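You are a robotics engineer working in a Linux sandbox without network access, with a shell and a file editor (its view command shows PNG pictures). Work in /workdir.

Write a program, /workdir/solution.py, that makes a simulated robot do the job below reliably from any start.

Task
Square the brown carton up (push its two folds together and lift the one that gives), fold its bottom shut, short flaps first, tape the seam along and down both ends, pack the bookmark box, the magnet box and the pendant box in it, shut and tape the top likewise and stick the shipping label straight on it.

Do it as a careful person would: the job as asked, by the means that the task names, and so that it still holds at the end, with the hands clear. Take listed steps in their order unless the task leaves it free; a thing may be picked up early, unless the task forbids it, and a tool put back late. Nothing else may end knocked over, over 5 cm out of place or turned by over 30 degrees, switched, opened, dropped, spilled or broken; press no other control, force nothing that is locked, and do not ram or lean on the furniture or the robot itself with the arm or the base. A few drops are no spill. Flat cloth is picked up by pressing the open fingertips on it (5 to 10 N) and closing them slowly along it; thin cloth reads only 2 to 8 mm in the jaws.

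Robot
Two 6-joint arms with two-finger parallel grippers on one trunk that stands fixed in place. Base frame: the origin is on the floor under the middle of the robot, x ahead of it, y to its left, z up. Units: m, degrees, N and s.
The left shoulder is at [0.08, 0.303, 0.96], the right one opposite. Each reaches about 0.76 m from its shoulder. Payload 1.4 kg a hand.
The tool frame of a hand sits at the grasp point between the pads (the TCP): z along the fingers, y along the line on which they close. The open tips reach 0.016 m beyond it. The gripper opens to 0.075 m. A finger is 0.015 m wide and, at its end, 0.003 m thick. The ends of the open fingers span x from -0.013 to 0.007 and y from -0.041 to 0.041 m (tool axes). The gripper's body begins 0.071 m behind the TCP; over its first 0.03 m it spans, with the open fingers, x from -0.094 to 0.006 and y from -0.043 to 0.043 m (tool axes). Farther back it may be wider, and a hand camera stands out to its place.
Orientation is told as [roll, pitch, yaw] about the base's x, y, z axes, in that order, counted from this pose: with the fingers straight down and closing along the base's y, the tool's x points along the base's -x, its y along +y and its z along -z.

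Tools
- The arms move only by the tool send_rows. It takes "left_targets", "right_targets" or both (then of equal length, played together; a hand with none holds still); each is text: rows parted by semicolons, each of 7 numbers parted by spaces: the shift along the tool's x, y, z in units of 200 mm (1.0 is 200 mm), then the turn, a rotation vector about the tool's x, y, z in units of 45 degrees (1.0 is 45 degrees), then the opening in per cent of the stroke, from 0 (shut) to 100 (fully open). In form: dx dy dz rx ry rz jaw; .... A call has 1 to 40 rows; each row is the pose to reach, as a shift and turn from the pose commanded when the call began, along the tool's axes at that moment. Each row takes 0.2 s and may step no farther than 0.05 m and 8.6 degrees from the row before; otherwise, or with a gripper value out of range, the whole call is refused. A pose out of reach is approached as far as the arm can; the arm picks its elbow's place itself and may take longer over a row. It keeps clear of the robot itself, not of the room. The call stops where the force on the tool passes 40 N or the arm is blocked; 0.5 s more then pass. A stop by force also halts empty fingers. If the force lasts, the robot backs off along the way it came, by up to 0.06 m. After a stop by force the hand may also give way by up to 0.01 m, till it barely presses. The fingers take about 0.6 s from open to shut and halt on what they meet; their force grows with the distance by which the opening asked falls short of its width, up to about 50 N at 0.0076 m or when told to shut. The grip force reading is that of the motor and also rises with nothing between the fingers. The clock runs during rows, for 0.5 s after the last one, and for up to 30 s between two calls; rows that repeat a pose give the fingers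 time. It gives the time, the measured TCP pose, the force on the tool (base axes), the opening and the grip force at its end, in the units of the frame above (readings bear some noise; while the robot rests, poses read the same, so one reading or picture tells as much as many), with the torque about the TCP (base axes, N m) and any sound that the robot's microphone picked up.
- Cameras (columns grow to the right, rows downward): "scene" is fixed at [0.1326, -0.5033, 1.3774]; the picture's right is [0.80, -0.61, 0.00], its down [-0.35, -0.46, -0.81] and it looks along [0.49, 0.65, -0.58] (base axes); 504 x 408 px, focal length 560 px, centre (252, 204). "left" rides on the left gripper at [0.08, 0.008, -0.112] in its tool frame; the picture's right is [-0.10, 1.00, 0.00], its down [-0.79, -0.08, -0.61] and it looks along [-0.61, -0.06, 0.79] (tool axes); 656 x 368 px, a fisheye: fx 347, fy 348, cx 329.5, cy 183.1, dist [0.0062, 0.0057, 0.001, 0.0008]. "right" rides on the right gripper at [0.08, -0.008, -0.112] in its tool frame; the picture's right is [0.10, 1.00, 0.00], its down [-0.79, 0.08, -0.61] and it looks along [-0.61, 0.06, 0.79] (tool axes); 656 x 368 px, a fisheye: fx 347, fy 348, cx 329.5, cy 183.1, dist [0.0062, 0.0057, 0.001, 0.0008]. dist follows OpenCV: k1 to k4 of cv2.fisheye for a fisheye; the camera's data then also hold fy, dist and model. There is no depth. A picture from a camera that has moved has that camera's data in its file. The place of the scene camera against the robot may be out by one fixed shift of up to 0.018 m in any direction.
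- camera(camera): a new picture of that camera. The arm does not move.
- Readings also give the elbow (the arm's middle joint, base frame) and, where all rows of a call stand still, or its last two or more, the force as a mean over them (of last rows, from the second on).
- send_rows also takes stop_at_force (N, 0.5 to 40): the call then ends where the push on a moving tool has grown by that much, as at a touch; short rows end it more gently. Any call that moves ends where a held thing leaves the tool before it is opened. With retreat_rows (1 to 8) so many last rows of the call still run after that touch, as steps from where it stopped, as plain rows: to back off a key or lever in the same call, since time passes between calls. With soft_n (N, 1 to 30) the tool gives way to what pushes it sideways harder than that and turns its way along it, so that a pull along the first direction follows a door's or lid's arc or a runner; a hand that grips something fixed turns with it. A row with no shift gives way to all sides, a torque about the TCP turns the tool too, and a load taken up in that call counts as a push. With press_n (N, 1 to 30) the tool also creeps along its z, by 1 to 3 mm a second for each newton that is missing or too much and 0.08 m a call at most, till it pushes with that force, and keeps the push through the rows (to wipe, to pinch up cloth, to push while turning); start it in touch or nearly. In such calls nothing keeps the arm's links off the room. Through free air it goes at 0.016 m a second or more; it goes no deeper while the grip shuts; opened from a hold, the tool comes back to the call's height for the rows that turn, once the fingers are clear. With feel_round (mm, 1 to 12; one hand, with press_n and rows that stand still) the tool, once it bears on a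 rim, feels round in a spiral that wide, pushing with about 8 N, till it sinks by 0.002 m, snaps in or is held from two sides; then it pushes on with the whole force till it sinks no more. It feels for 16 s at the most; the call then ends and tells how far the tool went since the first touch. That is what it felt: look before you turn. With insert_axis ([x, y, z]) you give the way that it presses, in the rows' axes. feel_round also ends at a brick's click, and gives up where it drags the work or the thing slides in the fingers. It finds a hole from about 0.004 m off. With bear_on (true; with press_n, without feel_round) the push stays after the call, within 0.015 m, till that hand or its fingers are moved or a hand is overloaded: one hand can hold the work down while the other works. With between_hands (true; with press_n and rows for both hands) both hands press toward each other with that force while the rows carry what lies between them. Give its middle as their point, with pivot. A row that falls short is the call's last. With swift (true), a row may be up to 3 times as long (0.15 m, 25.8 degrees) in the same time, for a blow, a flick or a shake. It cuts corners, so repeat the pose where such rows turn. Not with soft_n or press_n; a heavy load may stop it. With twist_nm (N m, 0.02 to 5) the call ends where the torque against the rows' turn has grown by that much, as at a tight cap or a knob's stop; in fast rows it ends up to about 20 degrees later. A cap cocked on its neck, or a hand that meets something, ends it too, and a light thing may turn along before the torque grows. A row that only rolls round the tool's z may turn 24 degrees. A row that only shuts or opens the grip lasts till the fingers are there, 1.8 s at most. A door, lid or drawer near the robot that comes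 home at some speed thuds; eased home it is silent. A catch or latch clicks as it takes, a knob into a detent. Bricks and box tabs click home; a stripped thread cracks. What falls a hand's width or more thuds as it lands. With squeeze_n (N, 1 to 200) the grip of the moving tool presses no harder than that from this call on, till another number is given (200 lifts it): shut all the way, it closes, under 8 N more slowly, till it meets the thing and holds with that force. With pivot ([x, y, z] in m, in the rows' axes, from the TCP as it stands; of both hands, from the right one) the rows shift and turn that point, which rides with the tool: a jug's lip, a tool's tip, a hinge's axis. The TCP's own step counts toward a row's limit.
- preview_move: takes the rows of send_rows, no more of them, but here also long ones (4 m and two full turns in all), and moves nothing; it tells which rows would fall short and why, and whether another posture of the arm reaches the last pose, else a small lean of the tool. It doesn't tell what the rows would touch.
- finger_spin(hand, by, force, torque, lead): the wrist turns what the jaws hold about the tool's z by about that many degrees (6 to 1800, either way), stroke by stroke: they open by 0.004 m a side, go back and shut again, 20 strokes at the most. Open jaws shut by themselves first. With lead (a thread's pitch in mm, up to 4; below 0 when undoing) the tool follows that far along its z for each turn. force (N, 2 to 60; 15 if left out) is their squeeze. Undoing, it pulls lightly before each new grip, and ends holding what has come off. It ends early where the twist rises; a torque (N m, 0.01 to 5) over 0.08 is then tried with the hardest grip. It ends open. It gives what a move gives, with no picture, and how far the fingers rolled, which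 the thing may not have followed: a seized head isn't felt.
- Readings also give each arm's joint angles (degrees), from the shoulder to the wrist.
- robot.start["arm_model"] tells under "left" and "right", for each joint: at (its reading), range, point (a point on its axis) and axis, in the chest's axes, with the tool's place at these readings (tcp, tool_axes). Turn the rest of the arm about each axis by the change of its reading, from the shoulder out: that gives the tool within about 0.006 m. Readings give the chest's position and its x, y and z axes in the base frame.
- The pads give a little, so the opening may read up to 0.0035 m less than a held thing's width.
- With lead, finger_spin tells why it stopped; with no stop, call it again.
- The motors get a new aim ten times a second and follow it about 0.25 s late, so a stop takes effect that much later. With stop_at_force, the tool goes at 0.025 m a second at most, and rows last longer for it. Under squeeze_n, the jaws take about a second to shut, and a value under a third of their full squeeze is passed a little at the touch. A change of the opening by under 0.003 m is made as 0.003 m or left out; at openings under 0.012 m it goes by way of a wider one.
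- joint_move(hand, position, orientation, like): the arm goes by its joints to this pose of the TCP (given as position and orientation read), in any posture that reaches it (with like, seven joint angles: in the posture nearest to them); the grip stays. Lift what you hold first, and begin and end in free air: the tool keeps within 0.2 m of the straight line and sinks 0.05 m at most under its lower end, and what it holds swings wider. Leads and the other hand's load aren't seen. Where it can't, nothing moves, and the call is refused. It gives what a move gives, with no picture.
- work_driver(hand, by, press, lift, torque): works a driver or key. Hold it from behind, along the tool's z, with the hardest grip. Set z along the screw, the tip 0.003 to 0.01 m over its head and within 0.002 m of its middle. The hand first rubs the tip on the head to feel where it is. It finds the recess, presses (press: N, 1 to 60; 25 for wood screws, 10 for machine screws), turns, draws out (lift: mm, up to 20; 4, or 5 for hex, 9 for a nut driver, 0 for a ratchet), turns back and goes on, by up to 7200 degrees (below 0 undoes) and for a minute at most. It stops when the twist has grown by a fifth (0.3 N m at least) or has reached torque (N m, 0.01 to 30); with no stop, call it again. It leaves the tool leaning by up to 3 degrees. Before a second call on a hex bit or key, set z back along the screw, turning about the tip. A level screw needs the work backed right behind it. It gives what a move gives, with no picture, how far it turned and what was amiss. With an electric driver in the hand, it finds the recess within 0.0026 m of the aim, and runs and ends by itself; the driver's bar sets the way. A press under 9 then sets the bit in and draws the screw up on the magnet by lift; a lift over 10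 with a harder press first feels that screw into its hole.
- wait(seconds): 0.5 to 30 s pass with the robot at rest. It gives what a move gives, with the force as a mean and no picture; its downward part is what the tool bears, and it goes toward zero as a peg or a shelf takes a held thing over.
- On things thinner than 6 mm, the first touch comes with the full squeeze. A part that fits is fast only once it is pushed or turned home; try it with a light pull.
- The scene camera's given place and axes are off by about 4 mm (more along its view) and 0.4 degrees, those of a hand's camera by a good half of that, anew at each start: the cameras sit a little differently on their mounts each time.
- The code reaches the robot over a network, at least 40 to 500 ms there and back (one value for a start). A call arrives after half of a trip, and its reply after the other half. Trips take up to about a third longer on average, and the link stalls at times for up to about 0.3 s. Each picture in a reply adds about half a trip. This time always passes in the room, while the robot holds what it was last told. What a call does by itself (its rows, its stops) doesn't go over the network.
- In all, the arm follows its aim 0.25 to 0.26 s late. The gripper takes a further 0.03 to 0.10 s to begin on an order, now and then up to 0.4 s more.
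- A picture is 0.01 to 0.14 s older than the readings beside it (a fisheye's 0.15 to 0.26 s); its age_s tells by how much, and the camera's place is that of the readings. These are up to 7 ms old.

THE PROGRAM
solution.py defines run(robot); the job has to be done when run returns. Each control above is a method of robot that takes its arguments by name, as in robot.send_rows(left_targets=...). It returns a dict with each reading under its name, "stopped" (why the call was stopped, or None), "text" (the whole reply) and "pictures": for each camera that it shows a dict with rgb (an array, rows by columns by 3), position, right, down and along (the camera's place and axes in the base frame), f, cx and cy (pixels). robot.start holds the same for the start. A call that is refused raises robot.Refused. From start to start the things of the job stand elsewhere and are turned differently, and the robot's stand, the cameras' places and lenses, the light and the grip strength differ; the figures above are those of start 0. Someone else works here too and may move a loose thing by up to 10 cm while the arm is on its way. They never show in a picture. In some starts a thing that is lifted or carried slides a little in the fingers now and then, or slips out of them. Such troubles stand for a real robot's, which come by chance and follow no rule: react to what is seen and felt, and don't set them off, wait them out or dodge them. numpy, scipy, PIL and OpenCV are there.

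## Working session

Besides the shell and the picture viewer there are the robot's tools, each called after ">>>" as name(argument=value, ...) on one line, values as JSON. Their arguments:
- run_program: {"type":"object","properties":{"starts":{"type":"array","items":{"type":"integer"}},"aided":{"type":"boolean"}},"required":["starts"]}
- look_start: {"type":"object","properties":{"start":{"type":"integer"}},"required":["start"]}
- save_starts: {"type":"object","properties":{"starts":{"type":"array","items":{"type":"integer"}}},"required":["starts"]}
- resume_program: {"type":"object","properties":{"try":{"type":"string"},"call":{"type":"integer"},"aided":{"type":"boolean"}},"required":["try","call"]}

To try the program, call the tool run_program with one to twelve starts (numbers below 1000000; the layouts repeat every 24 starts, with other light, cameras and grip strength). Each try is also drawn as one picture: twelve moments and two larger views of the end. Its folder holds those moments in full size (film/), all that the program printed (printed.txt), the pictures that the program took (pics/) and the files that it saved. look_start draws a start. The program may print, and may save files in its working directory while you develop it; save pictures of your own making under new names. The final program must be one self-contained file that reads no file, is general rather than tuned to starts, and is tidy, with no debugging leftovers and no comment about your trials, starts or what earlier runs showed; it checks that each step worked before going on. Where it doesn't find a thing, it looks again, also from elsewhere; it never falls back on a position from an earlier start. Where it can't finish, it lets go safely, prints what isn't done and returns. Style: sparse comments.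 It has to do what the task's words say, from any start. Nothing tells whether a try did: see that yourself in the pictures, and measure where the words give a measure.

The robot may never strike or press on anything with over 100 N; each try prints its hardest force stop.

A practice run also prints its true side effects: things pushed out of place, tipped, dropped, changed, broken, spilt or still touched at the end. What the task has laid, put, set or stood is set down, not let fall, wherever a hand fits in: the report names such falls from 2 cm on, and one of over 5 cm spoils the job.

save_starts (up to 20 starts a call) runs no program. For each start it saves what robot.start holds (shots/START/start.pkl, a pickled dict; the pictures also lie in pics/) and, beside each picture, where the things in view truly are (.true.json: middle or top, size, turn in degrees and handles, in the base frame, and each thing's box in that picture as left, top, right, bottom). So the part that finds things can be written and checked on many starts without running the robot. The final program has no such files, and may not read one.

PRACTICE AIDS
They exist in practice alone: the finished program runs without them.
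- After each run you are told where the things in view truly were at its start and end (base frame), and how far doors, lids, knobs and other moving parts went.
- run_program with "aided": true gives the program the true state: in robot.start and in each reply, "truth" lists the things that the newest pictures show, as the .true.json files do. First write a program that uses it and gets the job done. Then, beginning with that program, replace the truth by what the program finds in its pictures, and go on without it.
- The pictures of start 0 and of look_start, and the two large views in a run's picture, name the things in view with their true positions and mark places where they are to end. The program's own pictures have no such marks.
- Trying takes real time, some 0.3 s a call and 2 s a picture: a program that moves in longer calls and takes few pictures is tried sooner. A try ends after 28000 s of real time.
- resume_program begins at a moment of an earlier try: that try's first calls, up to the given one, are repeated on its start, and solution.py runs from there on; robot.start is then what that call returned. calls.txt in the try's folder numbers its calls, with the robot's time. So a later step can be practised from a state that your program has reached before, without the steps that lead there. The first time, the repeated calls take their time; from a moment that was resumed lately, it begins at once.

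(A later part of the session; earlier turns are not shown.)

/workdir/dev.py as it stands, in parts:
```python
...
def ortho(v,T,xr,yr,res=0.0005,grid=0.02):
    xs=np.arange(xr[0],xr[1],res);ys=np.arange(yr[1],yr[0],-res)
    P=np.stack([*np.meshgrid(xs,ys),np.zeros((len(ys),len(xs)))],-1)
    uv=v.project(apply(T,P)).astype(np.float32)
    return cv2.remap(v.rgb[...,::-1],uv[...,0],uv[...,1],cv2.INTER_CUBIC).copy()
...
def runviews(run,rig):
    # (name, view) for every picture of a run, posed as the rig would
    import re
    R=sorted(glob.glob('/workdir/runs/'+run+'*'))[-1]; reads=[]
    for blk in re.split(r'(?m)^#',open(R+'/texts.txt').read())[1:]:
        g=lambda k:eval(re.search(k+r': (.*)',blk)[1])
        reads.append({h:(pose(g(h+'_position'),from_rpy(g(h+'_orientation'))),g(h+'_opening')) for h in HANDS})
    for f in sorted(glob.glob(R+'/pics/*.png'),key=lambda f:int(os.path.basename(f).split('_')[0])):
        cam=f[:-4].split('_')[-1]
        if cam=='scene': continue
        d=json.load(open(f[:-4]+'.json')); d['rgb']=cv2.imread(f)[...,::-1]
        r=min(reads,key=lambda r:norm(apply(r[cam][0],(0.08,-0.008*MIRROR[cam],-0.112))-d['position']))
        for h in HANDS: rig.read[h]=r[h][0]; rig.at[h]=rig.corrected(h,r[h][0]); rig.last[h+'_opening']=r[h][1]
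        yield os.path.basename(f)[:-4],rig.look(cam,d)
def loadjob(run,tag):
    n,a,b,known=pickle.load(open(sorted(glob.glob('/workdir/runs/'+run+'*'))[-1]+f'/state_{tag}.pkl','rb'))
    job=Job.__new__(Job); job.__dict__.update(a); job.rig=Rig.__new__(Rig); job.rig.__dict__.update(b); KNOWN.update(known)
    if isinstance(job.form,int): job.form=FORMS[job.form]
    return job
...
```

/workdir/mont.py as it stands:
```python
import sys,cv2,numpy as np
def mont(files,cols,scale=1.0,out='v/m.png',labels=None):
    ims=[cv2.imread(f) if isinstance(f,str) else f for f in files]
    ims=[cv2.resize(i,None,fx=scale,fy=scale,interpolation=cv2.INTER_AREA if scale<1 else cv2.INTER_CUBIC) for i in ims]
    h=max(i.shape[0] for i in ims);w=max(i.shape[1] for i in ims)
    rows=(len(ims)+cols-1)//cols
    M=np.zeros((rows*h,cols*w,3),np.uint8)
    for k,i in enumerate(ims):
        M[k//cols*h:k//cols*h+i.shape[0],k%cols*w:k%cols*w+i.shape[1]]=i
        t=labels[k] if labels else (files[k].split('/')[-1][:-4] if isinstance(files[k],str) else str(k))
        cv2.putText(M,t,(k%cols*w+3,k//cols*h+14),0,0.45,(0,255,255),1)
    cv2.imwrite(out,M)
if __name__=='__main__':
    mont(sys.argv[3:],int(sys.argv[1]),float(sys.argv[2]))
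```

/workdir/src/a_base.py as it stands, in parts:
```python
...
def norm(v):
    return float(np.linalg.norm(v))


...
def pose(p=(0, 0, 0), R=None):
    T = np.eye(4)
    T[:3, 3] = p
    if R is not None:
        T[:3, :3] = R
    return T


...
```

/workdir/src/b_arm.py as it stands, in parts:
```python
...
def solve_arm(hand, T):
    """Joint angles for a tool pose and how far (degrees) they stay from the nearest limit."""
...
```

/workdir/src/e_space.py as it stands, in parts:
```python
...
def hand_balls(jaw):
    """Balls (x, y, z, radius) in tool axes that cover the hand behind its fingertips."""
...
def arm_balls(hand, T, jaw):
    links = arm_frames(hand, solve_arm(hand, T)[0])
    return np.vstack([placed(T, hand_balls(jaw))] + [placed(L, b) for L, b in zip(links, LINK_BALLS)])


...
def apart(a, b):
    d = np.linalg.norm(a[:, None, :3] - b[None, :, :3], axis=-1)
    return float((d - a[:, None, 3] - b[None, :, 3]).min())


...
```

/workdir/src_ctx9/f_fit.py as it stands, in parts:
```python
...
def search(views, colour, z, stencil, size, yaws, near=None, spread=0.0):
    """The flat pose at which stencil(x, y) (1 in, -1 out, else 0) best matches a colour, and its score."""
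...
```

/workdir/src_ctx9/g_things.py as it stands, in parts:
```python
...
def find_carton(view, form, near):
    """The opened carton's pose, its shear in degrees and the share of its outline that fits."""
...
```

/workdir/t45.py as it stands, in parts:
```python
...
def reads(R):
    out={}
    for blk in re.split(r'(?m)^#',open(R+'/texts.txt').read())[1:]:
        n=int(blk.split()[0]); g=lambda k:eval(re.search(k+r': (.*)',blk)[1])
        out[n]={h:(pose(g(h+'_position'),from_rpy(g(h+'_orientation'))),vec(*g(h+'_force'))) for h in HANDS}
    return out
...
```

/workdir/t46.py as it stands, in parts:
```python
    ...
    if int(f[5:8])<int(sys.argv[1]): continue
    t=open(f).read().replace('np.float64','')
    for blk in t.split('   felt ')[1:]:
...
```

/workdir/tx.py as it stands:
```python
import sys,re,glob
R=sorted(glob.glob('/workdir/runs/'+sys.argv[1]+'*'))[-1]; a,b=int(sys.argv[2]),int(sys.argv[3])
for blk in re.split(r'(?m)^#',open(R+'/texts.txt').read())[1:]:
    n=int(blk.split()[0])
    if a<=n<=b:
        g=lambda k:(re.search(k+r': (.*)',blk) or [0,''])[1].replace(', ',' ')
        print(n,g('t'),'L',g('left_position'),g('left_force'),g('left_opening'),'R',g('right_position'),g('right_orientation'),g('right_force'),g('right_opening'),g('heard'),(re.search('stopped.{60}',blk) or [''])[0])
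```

```bash
cd /workdir && python3 - <<'E'
from mont import *
fs=['runs/064_start36/pics/587_left.png','runs/064_start25/pics/554_left.png','runs/064_start30/pics/666_left.png','runs/064_start36/pics/596_left.png','runs/064_start25/pics/563_left.png','runs/064_start30/pics/680_left.png']
mont(fs,3,0.75)
E
```

```text
(no output)
```

View /workdir/v/m.png

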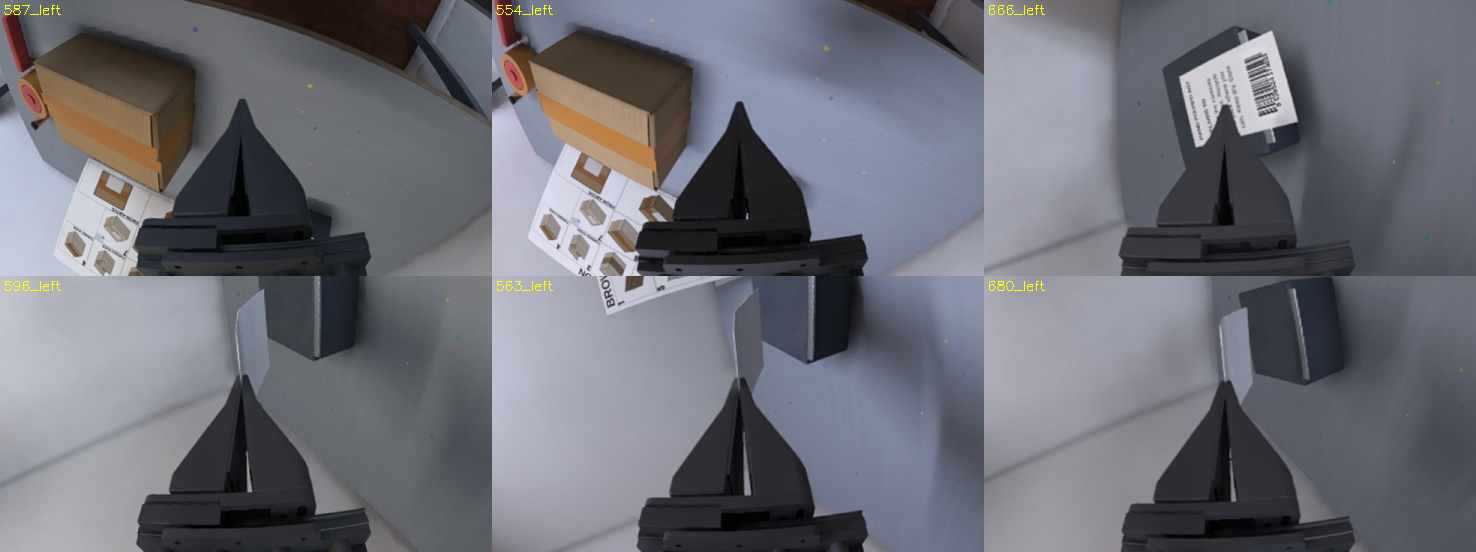

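```bash
cd /workdir && python3 - <<'E'
from mont import *
ims=[]
for f,(x,y) in (('runs/064_start36/pics/587_left.png',(110,60)),('runs/064_start25/pics/554_left.png',(110,60)),('runs/064_start36/pics/561_left.png',(110,60)),('runs/064_start25/pics/534_left.png',(110,60))):
    ims.append(cv2.imread(f)[y:y+220,x:x+220])
mont(ims,4,1.7)
E
sed -n '/^-- 11/,/^-- 12/p' runs/064_start25/log.txt | grep "tape \|fit" | sed 's/  */ /g'; python3 tx.py 064_start25 470 480 | cut -c1-170
```

```text
 fit left [ 4.5 -1.5 0.1 0. -1.5] 0.98
 fit left [ 3.5 -1. 0.1 0. -1.5] 0.99
 fit right [-9.8 1.3 -0.5 0. -0.8] 0.84
 tape left 7/7 [0.33 0.715 0.71 0.284]
 fit left [ 3.4 4.2 0.5 0. -5.3] 0.86
 fit right [-8.3 1.2 -0.4 0. -5.3] 0.95
 tape left 15/15 [0.392 0.777 0.763 0.363]
 tape left 2/15 [0.376 0.467 0.481 0.383]
 tape left 15/15 [0.387 0.819 0.816 0.387]
 tape right 15/15 [0.348 0.576 0.553 0.358]
-- 12 putting the tape gun back 11:44:36
470 971.9 L [0.3905 -0.0999 0.864] [-1.2 1.9 14.7] 0.0 R [0.4523 0.1589 0.8773] [-90.6 -20.6 87.3] [-1.8 1.6 -2.3] 0.0217 rip snap rip 
471 973.6 L [0.3904 -0.0999 0.864] [-0.9 1.6 15.0] 0.0 R [0.4538 0.1743 0.879] [-91.0 -20.9 87.0] [1.1 3.1 -4.0] 0.0217  
472 975.4 L [0.3927 -0.1034 0.8979] [-0.2 1.4 -0.2] 0.0 R [0.4538 0.1743 0.8789] [-91.0 -20.9 87.0] [1.6 2.0 -5.3] 0.0217  
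473 978.6 L [0.4115 0.2281 1.1584] [2.2 -0.3 2.4] 0.0 R [0.4537 0.1744 0.8789] [-91.0 -20.9 87.0] [1.0 0.7 -5.1] 0.0217  
474 984.4 L [0.4114 0.2281 1.1585] [0.9 -0.3 1.6] 0.0 R [0.4492 0.0951 1.0482] [-91.0 -46.7 87.5] [-0.3 0.0 -4.6] 0.0217 snap 
475 990.1 L [0.4114 0.2281 1.1585] [1.4 -0.2 1.0] 0.0 R [0.4415 -0.0644 1.1446] [-97.2 -79.5 93.9] [0.7 1.8 -3.4] 0.0217  
477 997.2 L [0.4114 0.2281 1.1585] [1.3 -0.4 1.1] 0.0 R [0.4965 -0.4954 0.808] [0.8 -0.5 -115.8] [-3.4 2.3 -3.9] 0.0217  
478 999.4 L [0.4114 0.2281 1.1585] [2.1 0.2 0.7] 0.0 R [0.5019 -0.4922 0.7707] [1.3 1.2 -115.8] [-1.2 -0.4 0.8] 0.022  
479 1000.9 L [0.4114 0.2281 1.1585] [1.5 -0.5 0.9] 0.0 R [0.4992 -0.4946 0.7682] [0.9 0.0 -116.1] [-2.7 1.6 0.7] 0.0498  
480 1002.5 L [0.4114 0.2281 1.1585] [1.4 0.6 1.6] 0.0 R [0.4981 -0.4939 0.8435] [0.5 0.0 -116.1] [-0.1 -0.6 -0.2] 0.0498  
```

View /workdir/v/m.png

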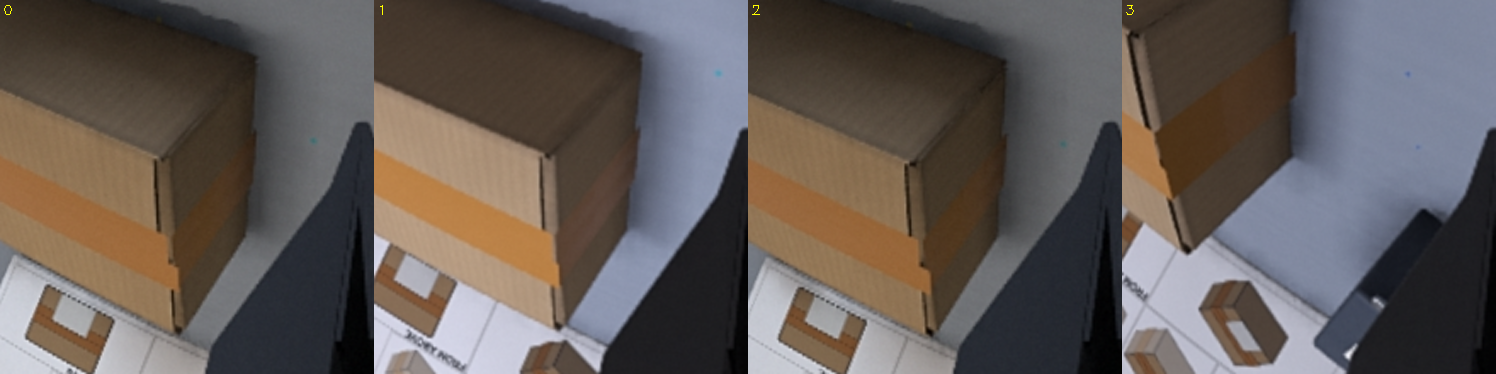

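```bash
cd /workdir && cat > t47.py <<'E'
from dev import *
from mont import mont
ims=[]
for run,names in (('064_start25',('534_left','528_left')),('064_start36',('561_left','587_left'))):
    job=loadjob(run,'11')
    for name,v in runviews(run,job.rig):
        if name in names:
            C=find_carton(v,SHUT,job.carton)[0]
            W=C@pose((-HALF_L,0,0),np.c_[-EY,EZ,-EX])
            im=ortho(v,W,(-0.06,0.06),(-0.01,0.12),0.00033).astype(float); im=np.clip((im-im.mean((0,1)))*3+140,0,255).astype(np.uint8)
            for z in range(0,111,10): cv2.line(im,(0,int((0.12-z/1000)/0.00033)),(20 if z%50 else 40,int((0.12-z/1000)/0.00033)),(255,255,255))
            ims.append(im)
mont(ims,4,1.0)
E
python3 t47.py
```

```text
      fit left [ 4.2 -0.5  0.2 -0.  -5.4] 0.86
      fit left [ 5.7 -0.9 -0.5  0.  -5.8] 0.84
      fit left [ 4.4 -0.   0.2  0.  -4.3] 0.86
      fit left [ 4.1 -0.6 -0.3  0.  -4.6] 0.82
```

View /workdir/v/m.png

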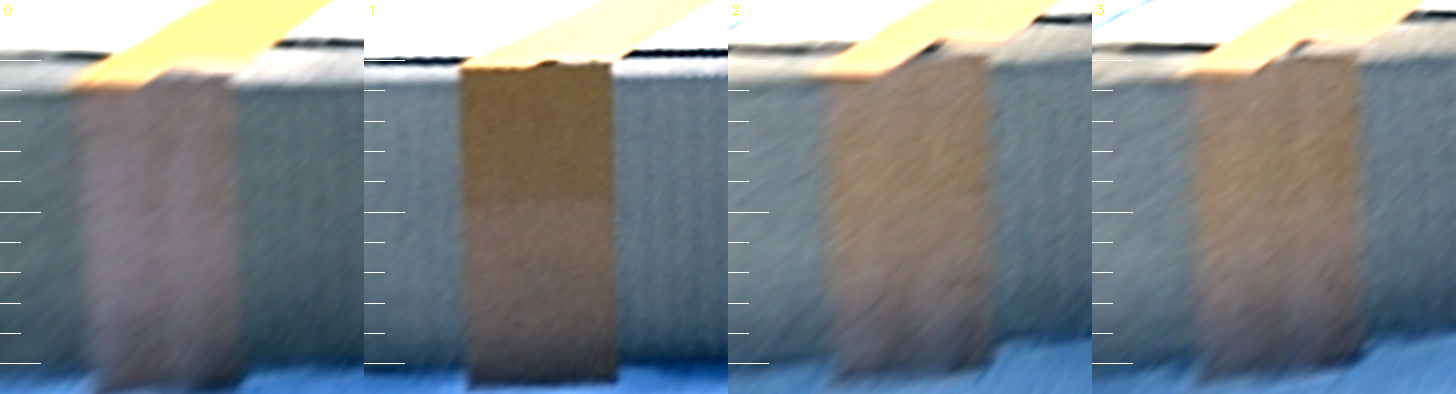

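```bash
cd /workdir && cat > t48.py <<'E'
from t45 import *
R='runs/064_start19'; rd=reads(R)
for n in (226,228,229,230,231):
    if n not in rd: continue
    a,b=arm_balls('left',rd[n]['left'][0],0),arm_balls('right',rd[n]['right'][0],0.022)
    d=np.linalg.norm(a[:,None,:3]-b[None,:,:3],axis=-1)-a[:,None,3]-b[None,:,3]
    i,j=np.unravel_index(d.argmin(),d.shape)
    print(n,'%.3f'%d.min(),i,len(a),j,a[i],b[j],solve_arm('left',rd[n]['left'][0])[0].round(),solve_arm('right',rd[n]['right'][0])[0].round())
    nh=len(hand_balls(0)); parts=lambda x:[x[:nh],x[nh:nh+5],x[nh+5:nh+11],x[nh+11:]]
    print(np.array([[apart(p,q) for q in parts(b)] for p in parts(a)]))
E
python3 t48.py; grep -h "meet the other\|would meet" runs/*/log.txt | cut -c1-30,85-200 | head -20; ls runs/064_start19/pics/*scene.png | sort -V | tail -1
```

```text
226 0.040 7 56 49 [ 0.275 -0.02   1.009  0.018] [0.213 0.041 1.066 0.046] [49. 39. 63. 54. 85. 20.] [ 66.  66.  56. -29. 162. -80.]
[[0.099 0.063 0.04  0.184]
 [0.095 0.141 0.056 0.071]
 [0.167 0.103 0.047 0.123]
 [0.144 0.113 0.093 0.213]]
228 0.028 7 56 49 [ 0.275 -0.02   1.008  0.018] [0.217 0.047 1.03  0.046] [49. 39. 64. 53. 85. 20.] [ 66.  71.  59. -37. 162. -80.]
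[[0.12  0.049 0.028 0.184]
 [0.119 0.144 0.08  0.09 ]
 [0.213 0.111 0.062 0.162]
 [0.179 0.114 0.097 0.223]]
229 0.029 7 56 48 [ 0.275 -0.02   1.008  0.018] [0.2   0.017 1.049 0.047] [49. 39. 63. 54. 85. 20.] [ 66.  75.  50. -31. 163. -80.]
[[0.129 0.042 0.029 0.2  ]
 [0.119 0.147 0.078 0.092]
 [0.216 0.12  0.072 0.168]
 [0.187 0.12  0.101 0.236]]
230 0.022 7 56 48 [ 0.275 -0.022  1.028  0.018] [0.2   0.017 1.049 0.047] [49. 39. 59. 57. 85. 21.] [ 66.  75.  50. -31. 163. -80.]
[[0.142 0.039 0.022 0.203]
 [0.119 0.148 0.079 0.093]
 [0.226 0.13  0.08  0.172]
 [0.202 0.127 0.104 0.243]]
231 0.022 7 56 48 [ 0.275 -0.022  1.028  0.018] [0.2   0.017 1.049 0.047] [49. 39. 59. 57. 85. 21.] [ 66.  75.  50. -31. 163. -80.]
[[0.142 0.039 0.022 0.203]
 [0.119 0.148 0.079 0.093]
 [0.226 0.13  0.08  0.172]
 [0.202 0.127 0.104 0.243]]
   !#106 {'right hand out of r10: the arm would meet the robot's body; short by 0.01 m and 8.0 degrees"}
   !#172 {'left hand out of re6: the arm would meet the other arm; short by 0.014 m and 4.0 degrees)', 'the left upper arm leant on something, up 
   !#173 {'left hand out of re the arm would meet the other arm; short by 0.007 m and 0.0 degrees)', 'the left upper arm leant on something, up to
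   !#177 {'right hand out of r: the arm would meet the other arm; short by 0.006 m and 1.0 degrees)'}
   !#183 {'right hand out of r: the arm would meet the other arm; short by 0.007 m and 0.0 degrees)'}
   !#185 {'left hand out of re2: the arm would meet the other arm; short by 0.004 m and 1.0 degrees)', 'the left upper arm leant on something, up 
   !#341 {'left hand out of re the arm would meet the robot's body; short by 0.033 m and 3.0 degrees)"}
   !#342 {'left hand out of re the arm would meet the robot's body; short by 0.039 m and 4.0 degrees)"}
   !#343 {'left hand out of re the arm would meet the robot's body; short by 0.04 m and 4.0 degrees)"}
   !#53 {'right hand out of re2: the arm would meet the robot's body; short by 0.002 m and 3.0 degrees)"}
   !#54 {'right hand out of re the arm would meet the robot's body; short by 0.018 m and 6.0 degrees)"}
   !#55 {'right hand out of re the arm would meet the robot's body; short by 0.003 m and 6.0 degrees)"}
   !#230 {'left hand out of re the arm would meet the other arm; short by 0.005 m and 0.0 degrees)'}
   !#231 {'left hand out of re the arm would meet the other arm; short by 0.037 m and 3.0 degrees)'}
   !#232 {'left hand out of re the arm would meet the other arm; short by 0.039 m and 4.0 degrees)'}
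   !#233 {'left hand out of re the arm would meet the other arm; short by 0.04 m and 3.0 degrees)'}
   !#234 {'left hand out of re the arm would meet the other arm; short by 0.038 m and 3.0 degrees)'}
runs/064_start19/pics/263_scene.png
```

View /workdir/runs/064_start19/film.png

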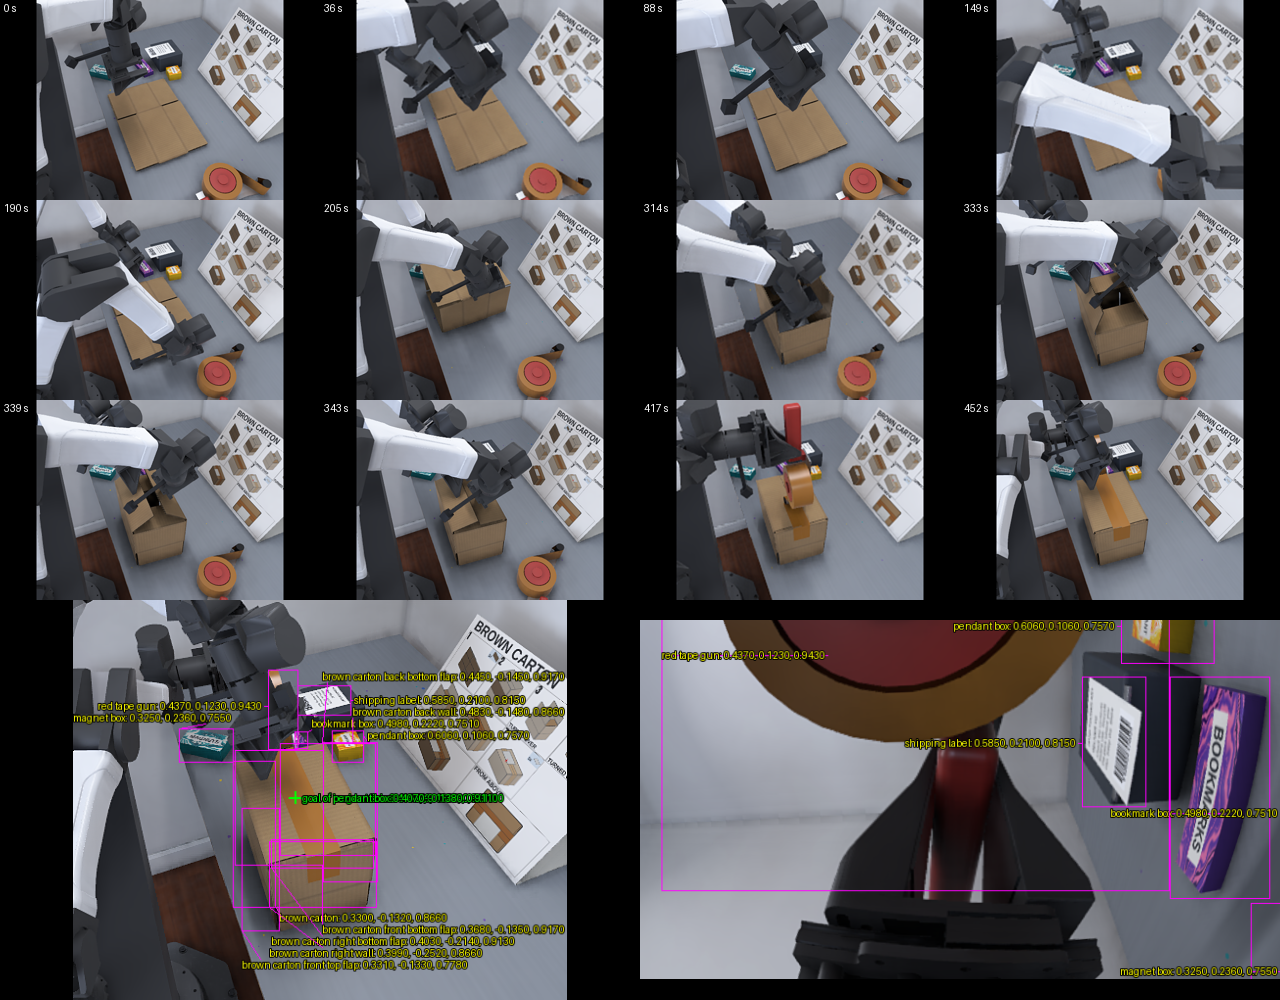

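```bash
cd /workdir && sed -n '/^-- 6/,/^-- 8/p' runs/064_start25/log.txt | grep "tape \|fit\|merits\|box \|!#" | sed 's/  */ /g; s/np.float64//g' | cut -c1-150;  python3 tx.py 064_start25 312 320 | cut -c1-150; python3 tx.py 064_start30 597 602 | cut -c1-190; ls runs/064_start25/pics/*t.png | xargs -n1 basename | sort -n | awk -F_ '$1>280 && $1<365' | tr '\n' ' '
```

```text
 fit right [ 6.7 -9. 0.5 0. -0.5] 0.58
 fit left [ 10. -13.8 0.4 0. 0.1] 0.50
 tape right 0/15 [0.349 0.339 0.343 0.349]
 tape left 0/15 [0.331 0.303 0.294 0.295]
 fit right [ 5.3 3. 0.7 0. -3. ] 0.80
 fit left [11.8 -1.8 0.5 0. -4.5] 0.65
 tape right 6/15 [0.357 0.449 0.448 0.299]
 tape left 0/15 [0.289 0.33 0.32 0.313]
 fit right [ 6.8 -9.3 0.6 0. -0. ] 0.48
 fit left [ 10. -13.7 0.4 0. 0. ] 0.53
 tape right 0/15 [0.356 0.356 0.352 0.366]
 tape left 0/15 [0.314 0.3 0.287 0.307]
 merits [(1.09), (1.85), (1.01)]
 fit left [ 3.8 -0.2 2.9 0. -3.5] 0.68
 fit right [-8.8 4.3 -2.8 0. -1. ] 0.75
 fit right [-8.1 -2.4 -0.1 -0. -2.2] 0.67
 fit left [ 2.7 -5.1 -0.1 0. -4. ] 0.73
 tape right 0/15 [0.357 0.338 0.331 0.336]
 tape left 0/15 [0.342 0.332 0.327 0.328]
 fit right [-18.5 11.3 -3.4 0. -0.9] 0.60
 fit left [10. 3.9 -0.4 0. 2.7] 0.63
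 tape right 0/15 [0.36 0.351 0.359 0.349]
 tape left 0/15 [0.321 0.316 0.329 0.331]
 fit right [-7.6 -2.1 -0.2 0. -2.7] 0.70
 fit left [ 2.6 -5.4 -0.1 0. -3.5] 0.79
 tape right 0/15 [0.366 0.395 0.386 0.382]
 tape left 0/15 [0.3 0.352 0.348 0.314]
 merits [(1.4), (1.23), (1.49)]
 fit left [ 5.2 -1.2 -0.3 0. -3.9] 0.83
 fit right [-2. 5.4 -0.1 0. -3.4] 0.79
-- 7 packing the bookmark box 11:31:40
 fit right [-2. 2.7 0. -0. -3.7] 0.81
 box bookmark 1 0.51 [1.5 0. 3. ] 0.98
 !#316 {'stopped in row 6 (left hand)': "the force on the tool changed by as much as was asked; the commanded pose now lies on the row's line, as far 
 box bookmark 1 0.49 [1.5 3. 1. ] 1.00
-- 8 packing the magnet box 11:33:38
312 623.8 L [0.3945 0.3472 0.7626] [-0.2 0.4 0.2] 0.0688 R [0.3693 -0.2827 1.0326] [0.9 -20.6 0.0] [-0.8 -0.1 -0.9] 0.0  
313 627.5 L [0.3945 0.348 0.7615] [0.6 -0.7 -0.3] 0.0441 R [0.3693 -0.2827 1.0326] [0.9 -20.6 0.0] [-0.1 0.0 -0.6] 0.0  
314 629.2 L [0.3938 0.3482 0.8003] [-0.1 -0.6 -1.9] 0.0441 R [0.3693 -0.2827 1.0326] [0.9 -20.6 0.0] [-1.0 0.4 -0.7] 0.0  
315 632.3 L [0.2555 0.1398 0.8016] [-0.4 -0.9 0.6] 0.0441 R [0.3693 -0.2827 1.0326] [0.9 -20.6 0.0] [-0.9 0.0 -1.0] 0.0  
316 635.0 L [0.2552 0.1403 0.7657] [0.0 -1.5 3.2] 0.0441 R [0.3693 -0.2826 1.0325] [1.0 -20.6 0.1] [0.4 0.3 -0.5] 0.0  stopped in row 6 (left hand): t
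317 636.5 L [0.2552 0.1401 0.7658] [0.0 -0.3 -0.3] 0.0692 R [0.3693 -0.2826 1.0325] [1.0 -20.6 0.1] [-0.4 0.3 -0.5] 0.0  
318 637.8 L [0.2565 0.1424 0.8201] [0.5 -0.4 -1.7] 0.0692 R [0.3693 -0.2826 1.0325] [1.0 -20.6 0.1] [0.2 -0.1 -0.2] 0.0  
319 640.8 L [0.3732 0.2696 1.0348] [-2.1 -0.8 -0.8] 0.0 R [0.3693 -0.2826 1.0325] [1.0 -20.6 0.1] [-0.6 0.9 0.0] 0.0  
320 645.4 L [0.3733 0.2698 1.0349] [-1.1 0.1 -1.2] 0.0 R [0.267 0.1168 0.8616] [-6.2 4.0 104.6] [0.0 -2.4 1.2] 0.0  
597 1269.8 L [0.2973 0.0722 0.9118] [-0.2 0.5 1.1] 0.0 R [0.4488 -0.5357 0.9088] [-7.2 -8.2 44.7] [-3.5 1.8 -0.5] 0.0  
599 1271.9 L [0.2973 0.0722 0.9118] [0.0 0.5 1.3] 0.0 R [0.5277 -0.495 0.8268] [1.6 -23.0 44.0] [-4.9 2.3 0.3] 0.0504  
600 1275.0 L [0.2973 0.0722 0.912] [0.6 0.6 0.4] 0.0 R [0.5273 -0.4954 0.7844] [2.1 -23.6 43.4] [0.4 -1.8 4.9] 0.0504  stopped in row 6 (right hand): the force on the tool changed by as 
601 1276.3 L [0.2973 0.0722 0.912] [-0.6 0.3 0.3] 0.0 R [0.5274 -0.4955 0.7846] [2.0 -23.3 43.5] [-4.4 0.1 2.3] 0.0505  
602 1277.6 L [0.2973 0.0722 0.912] [-0.1 -0.6 -0.3] 0.0 R [0.5287 -0.4946 0.8406] [1.6 -23.0 43.9] [-0.5 -0.1 -1.1] 0.0504  
282_left.png 285_right.png 289_right.png 292_left.png 304_right.png 307_left.png 310_left.png 313_right.png 325_right.png 328_left.png 331_left.png 334_right.png 339_right.png 343_left.png 356_right.png 364_right.png 
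```

```bash
cd /workdir && P=runs/064_start25/pics; python3 mont.py 3 0.75 $P/{304_right,307_left,310_left,313_right,325_right,328_left}.png; cat src/c_cam.py | sed -n '1,84p'
```

```text
# ---------------------------------------------------------------- cameras

HUES = {"brown": (-60, 17, 0.3), "floor": (-29, 11, 0.4), "red": (-5, 14, 0.65), "tape": (-58, 12, 0.75),
        "yellow": (-78, 11, 0.9), "purple": (52, 22, 0.45), "teal": (180, 25, 0.45)}


def sample(image, uv, outside=0.0):
    uv = np.asarray(uv, np.float32)
    flat = uv.reshape(len(uv), -1, 2)
    return cv2.remap(image, flat, None, cv2.INTER_LINEAR, borderValue=outside).reshape(uv.shape[:-1])


def filled(image, size):
    kernel = cv2.getStructuringElement(cv2.MORPH_ELLIPSE, (size | 1,) * 2)
    return cv2.morphologyEx(image.astype(np.float32), cv2.MORPH_CLOSE, kernel)


class View:
    """One picture with its lens and its camera's pose (x right, y down, z along)."""

    def __init__(self, data, cast=None):
        self.rgb = np.ascontiguousarray(data["rgb"], dtype=np.uint8)
        U, _, V = np.linalg.svd(np.column_stack([data["right"], data["down"], data["along"]]))
        self.T = pose(data["position"], U @ V)
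        self.f = vec(data["f"], data.get("fy", data["f"]))
        self.c = vec(data["cx"], data["cy"])
        self.fisheye = data.get("model") == "fisheye"
        self.dist = np.asarray(data.get("dist", np.zeros(4)), float)
        self.hidden = np.zeros(self.rgb.shape[:2], np.float32)
        self.balance(cast)

    def balance(self, cast):
        """Hue, saturation and brightness, counted from the picture's greys."""
        self.smooth = cv2.GaussianBlur(self.rgb.astype(np.float32), (0, 0), 0.8)
        logs = np.log(self.smooth + 8)
        tint, light = logs[..., ::2] - logs[..., 1:2], logs.mean(-1)
        some = tint[::4, ::4].reshape(-1, 2)
        self.cast = np.median(some, 0) if cast is None else cast
        for radius in (0.15, 0.1, 0.1):
            near = np.linalg.norm(some - self.cast, axis=1) < radius
            if near.sum() > 200:
                self.cast = np.median(some[near], 0)
        tint = tint - self.cast
        self.hue = np.degrees(np.arctan2(tint[..., 1], tint[..., 0]))
        self.saturation, self.light = np.hypot(tint[..., 0], tint[..., 1]), light

    def field(self, colour, close=0):
        """How much each pixel has of a colour, 0 to 1; close fills print of that many pixels."""
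        if colour == "white":
            image = np.clip((self.light - np.percentile(self.light, 99)) / 1.2 + 1, 0, 1) * (self.saturation < 0.25)
        elif colour == "warm":
            image = self.smooth[..., 0] / math.exp(self.cast[0]) - self.smooth[..., 2] / math.exp(self.cast[1])
            image = image / max(20.0, np.percentile(image, 92))
        else:
            hue, width, full = HUES[colour]
            image = np.clip((width - np.abs(wrap(self.hue - hue))) / 6 + 0.5, 0, 1) * np.minimum(self.saturation / full, 1)
        return filled(image, close)

    def hide_balls(self, balls):
        reach = np.linalg.norm(balls[:, :3] - self.T[:3, 3], axis=1)
        ahead = (balls[:, :3] - self.T[:3, 3]) @ self.T[:3, 2] > 0.02
        for uv, r in zip(self.project(balls[ahead, :3]), (self.f[0] * (balls[:, 3] + 0.008) / reach)[ahead]):
            cv2.circle(self.hidden, tuple(int(c) for c in uv), int(min(r * 1.15, 400)), 1.0, -1)

    def hide_hull(self, points):
        points = np.asarray(points)
        dense = np.vstack([points] + [(points + p) / 2 for p in points])
        hull = cv2.convexHull(np.clip(self.project(dense), -2000, 2000).astype(np.int32))
        cv2.fillConvexPoly(self.hidden, hull, 1.0)
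        cv2.polylines(self.hidden, [hull], True, 1.0, 12)

    def bend(self, t):
        k, t2 = self.dist, t * t
        return t * (1 + t2 * (k[0] + t2 * (k[1] + t2 * (k[2] + t2 * k[3]))))

    def project(self, P, T=None):
        T = self.T if T is None else T
        Q = (np.asarray(P, float) - T[:3, 3]) @ T[:3, :3]
        if self.fisheye:
            r = np.maximum(np.hypot(Q[..., 0], Q[..., 1]), 1e-9)
            scale = self.bend(np.minimum(np.arctan2(r, Q[..., 2]), 1.6)) / r
        else:
            scale = 1 / np.maximum(Q[..., 2], 1e-3)
        return Q[..., :2] * scale[..., None] * self.f + self.c
```

View /workdir/v/m.png

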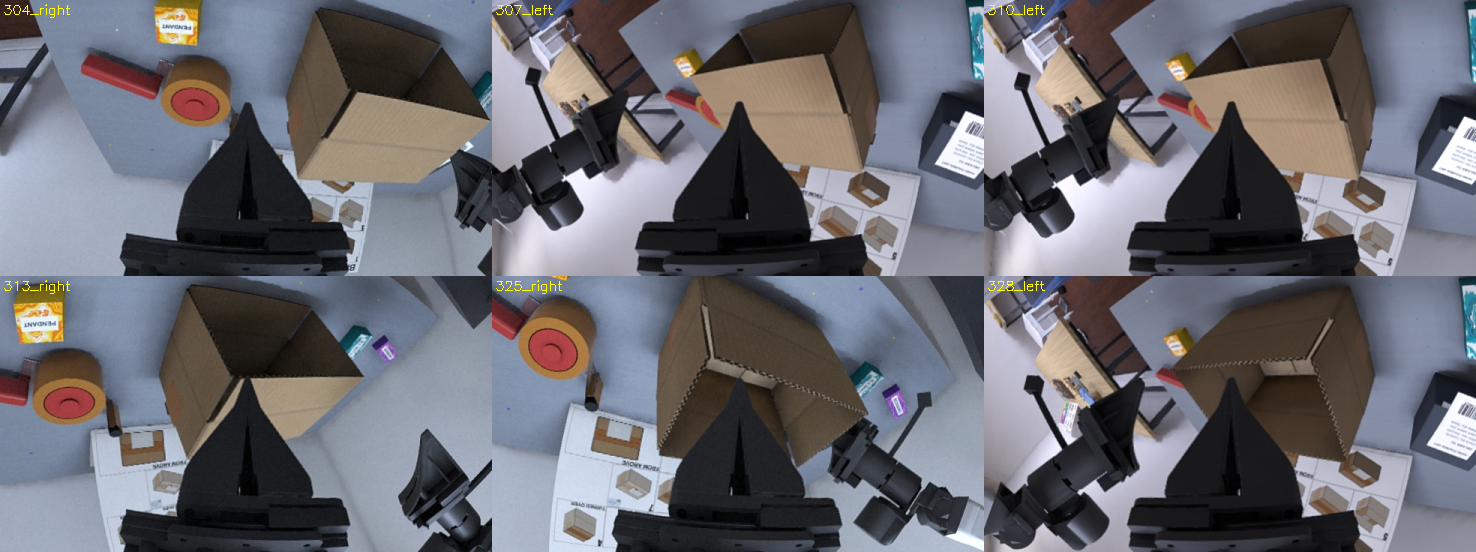

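```bash
cd /workdir && cat > t49.py <<'E'
from dev import *
from mont import mont
import re
ims=[];labels=[]
for run in sys.argv[1:]:
    R='runs/'+run; job=loadjob(run,'9'); log=open(R+'/log.txt').read()
    ends=[int(re.search(r'== %d done at call (\d+)'%k,log)[1]) for k in (7,8,9)]
    cams=[int(l.split()[0]) for l in open(R+'/calls.txt') if 'camera' in l]
    pics=sorted(glob.glob(R+'/pics/*.png'),key=lambda f:int(os.path.basename(f).split('_')[0]))[-len(cams):]
    want=[os.path.basename(pics[cams.index(e)-1])[:-4] for e in ends]
    for name,v in runviews(run,job.rig):
        if name in want:
            ims.append(ortho(v,job.carton@pose((0,0,0.035)),(-0.13,0.13),(-0.09,0.09),0.0006)); labels.append(run+' '+name)
mont(ims,3,1.0,labels=labels)
E
python3 t49.py 064_start36 064_start30 064_start25
```

```text
(no output)
```

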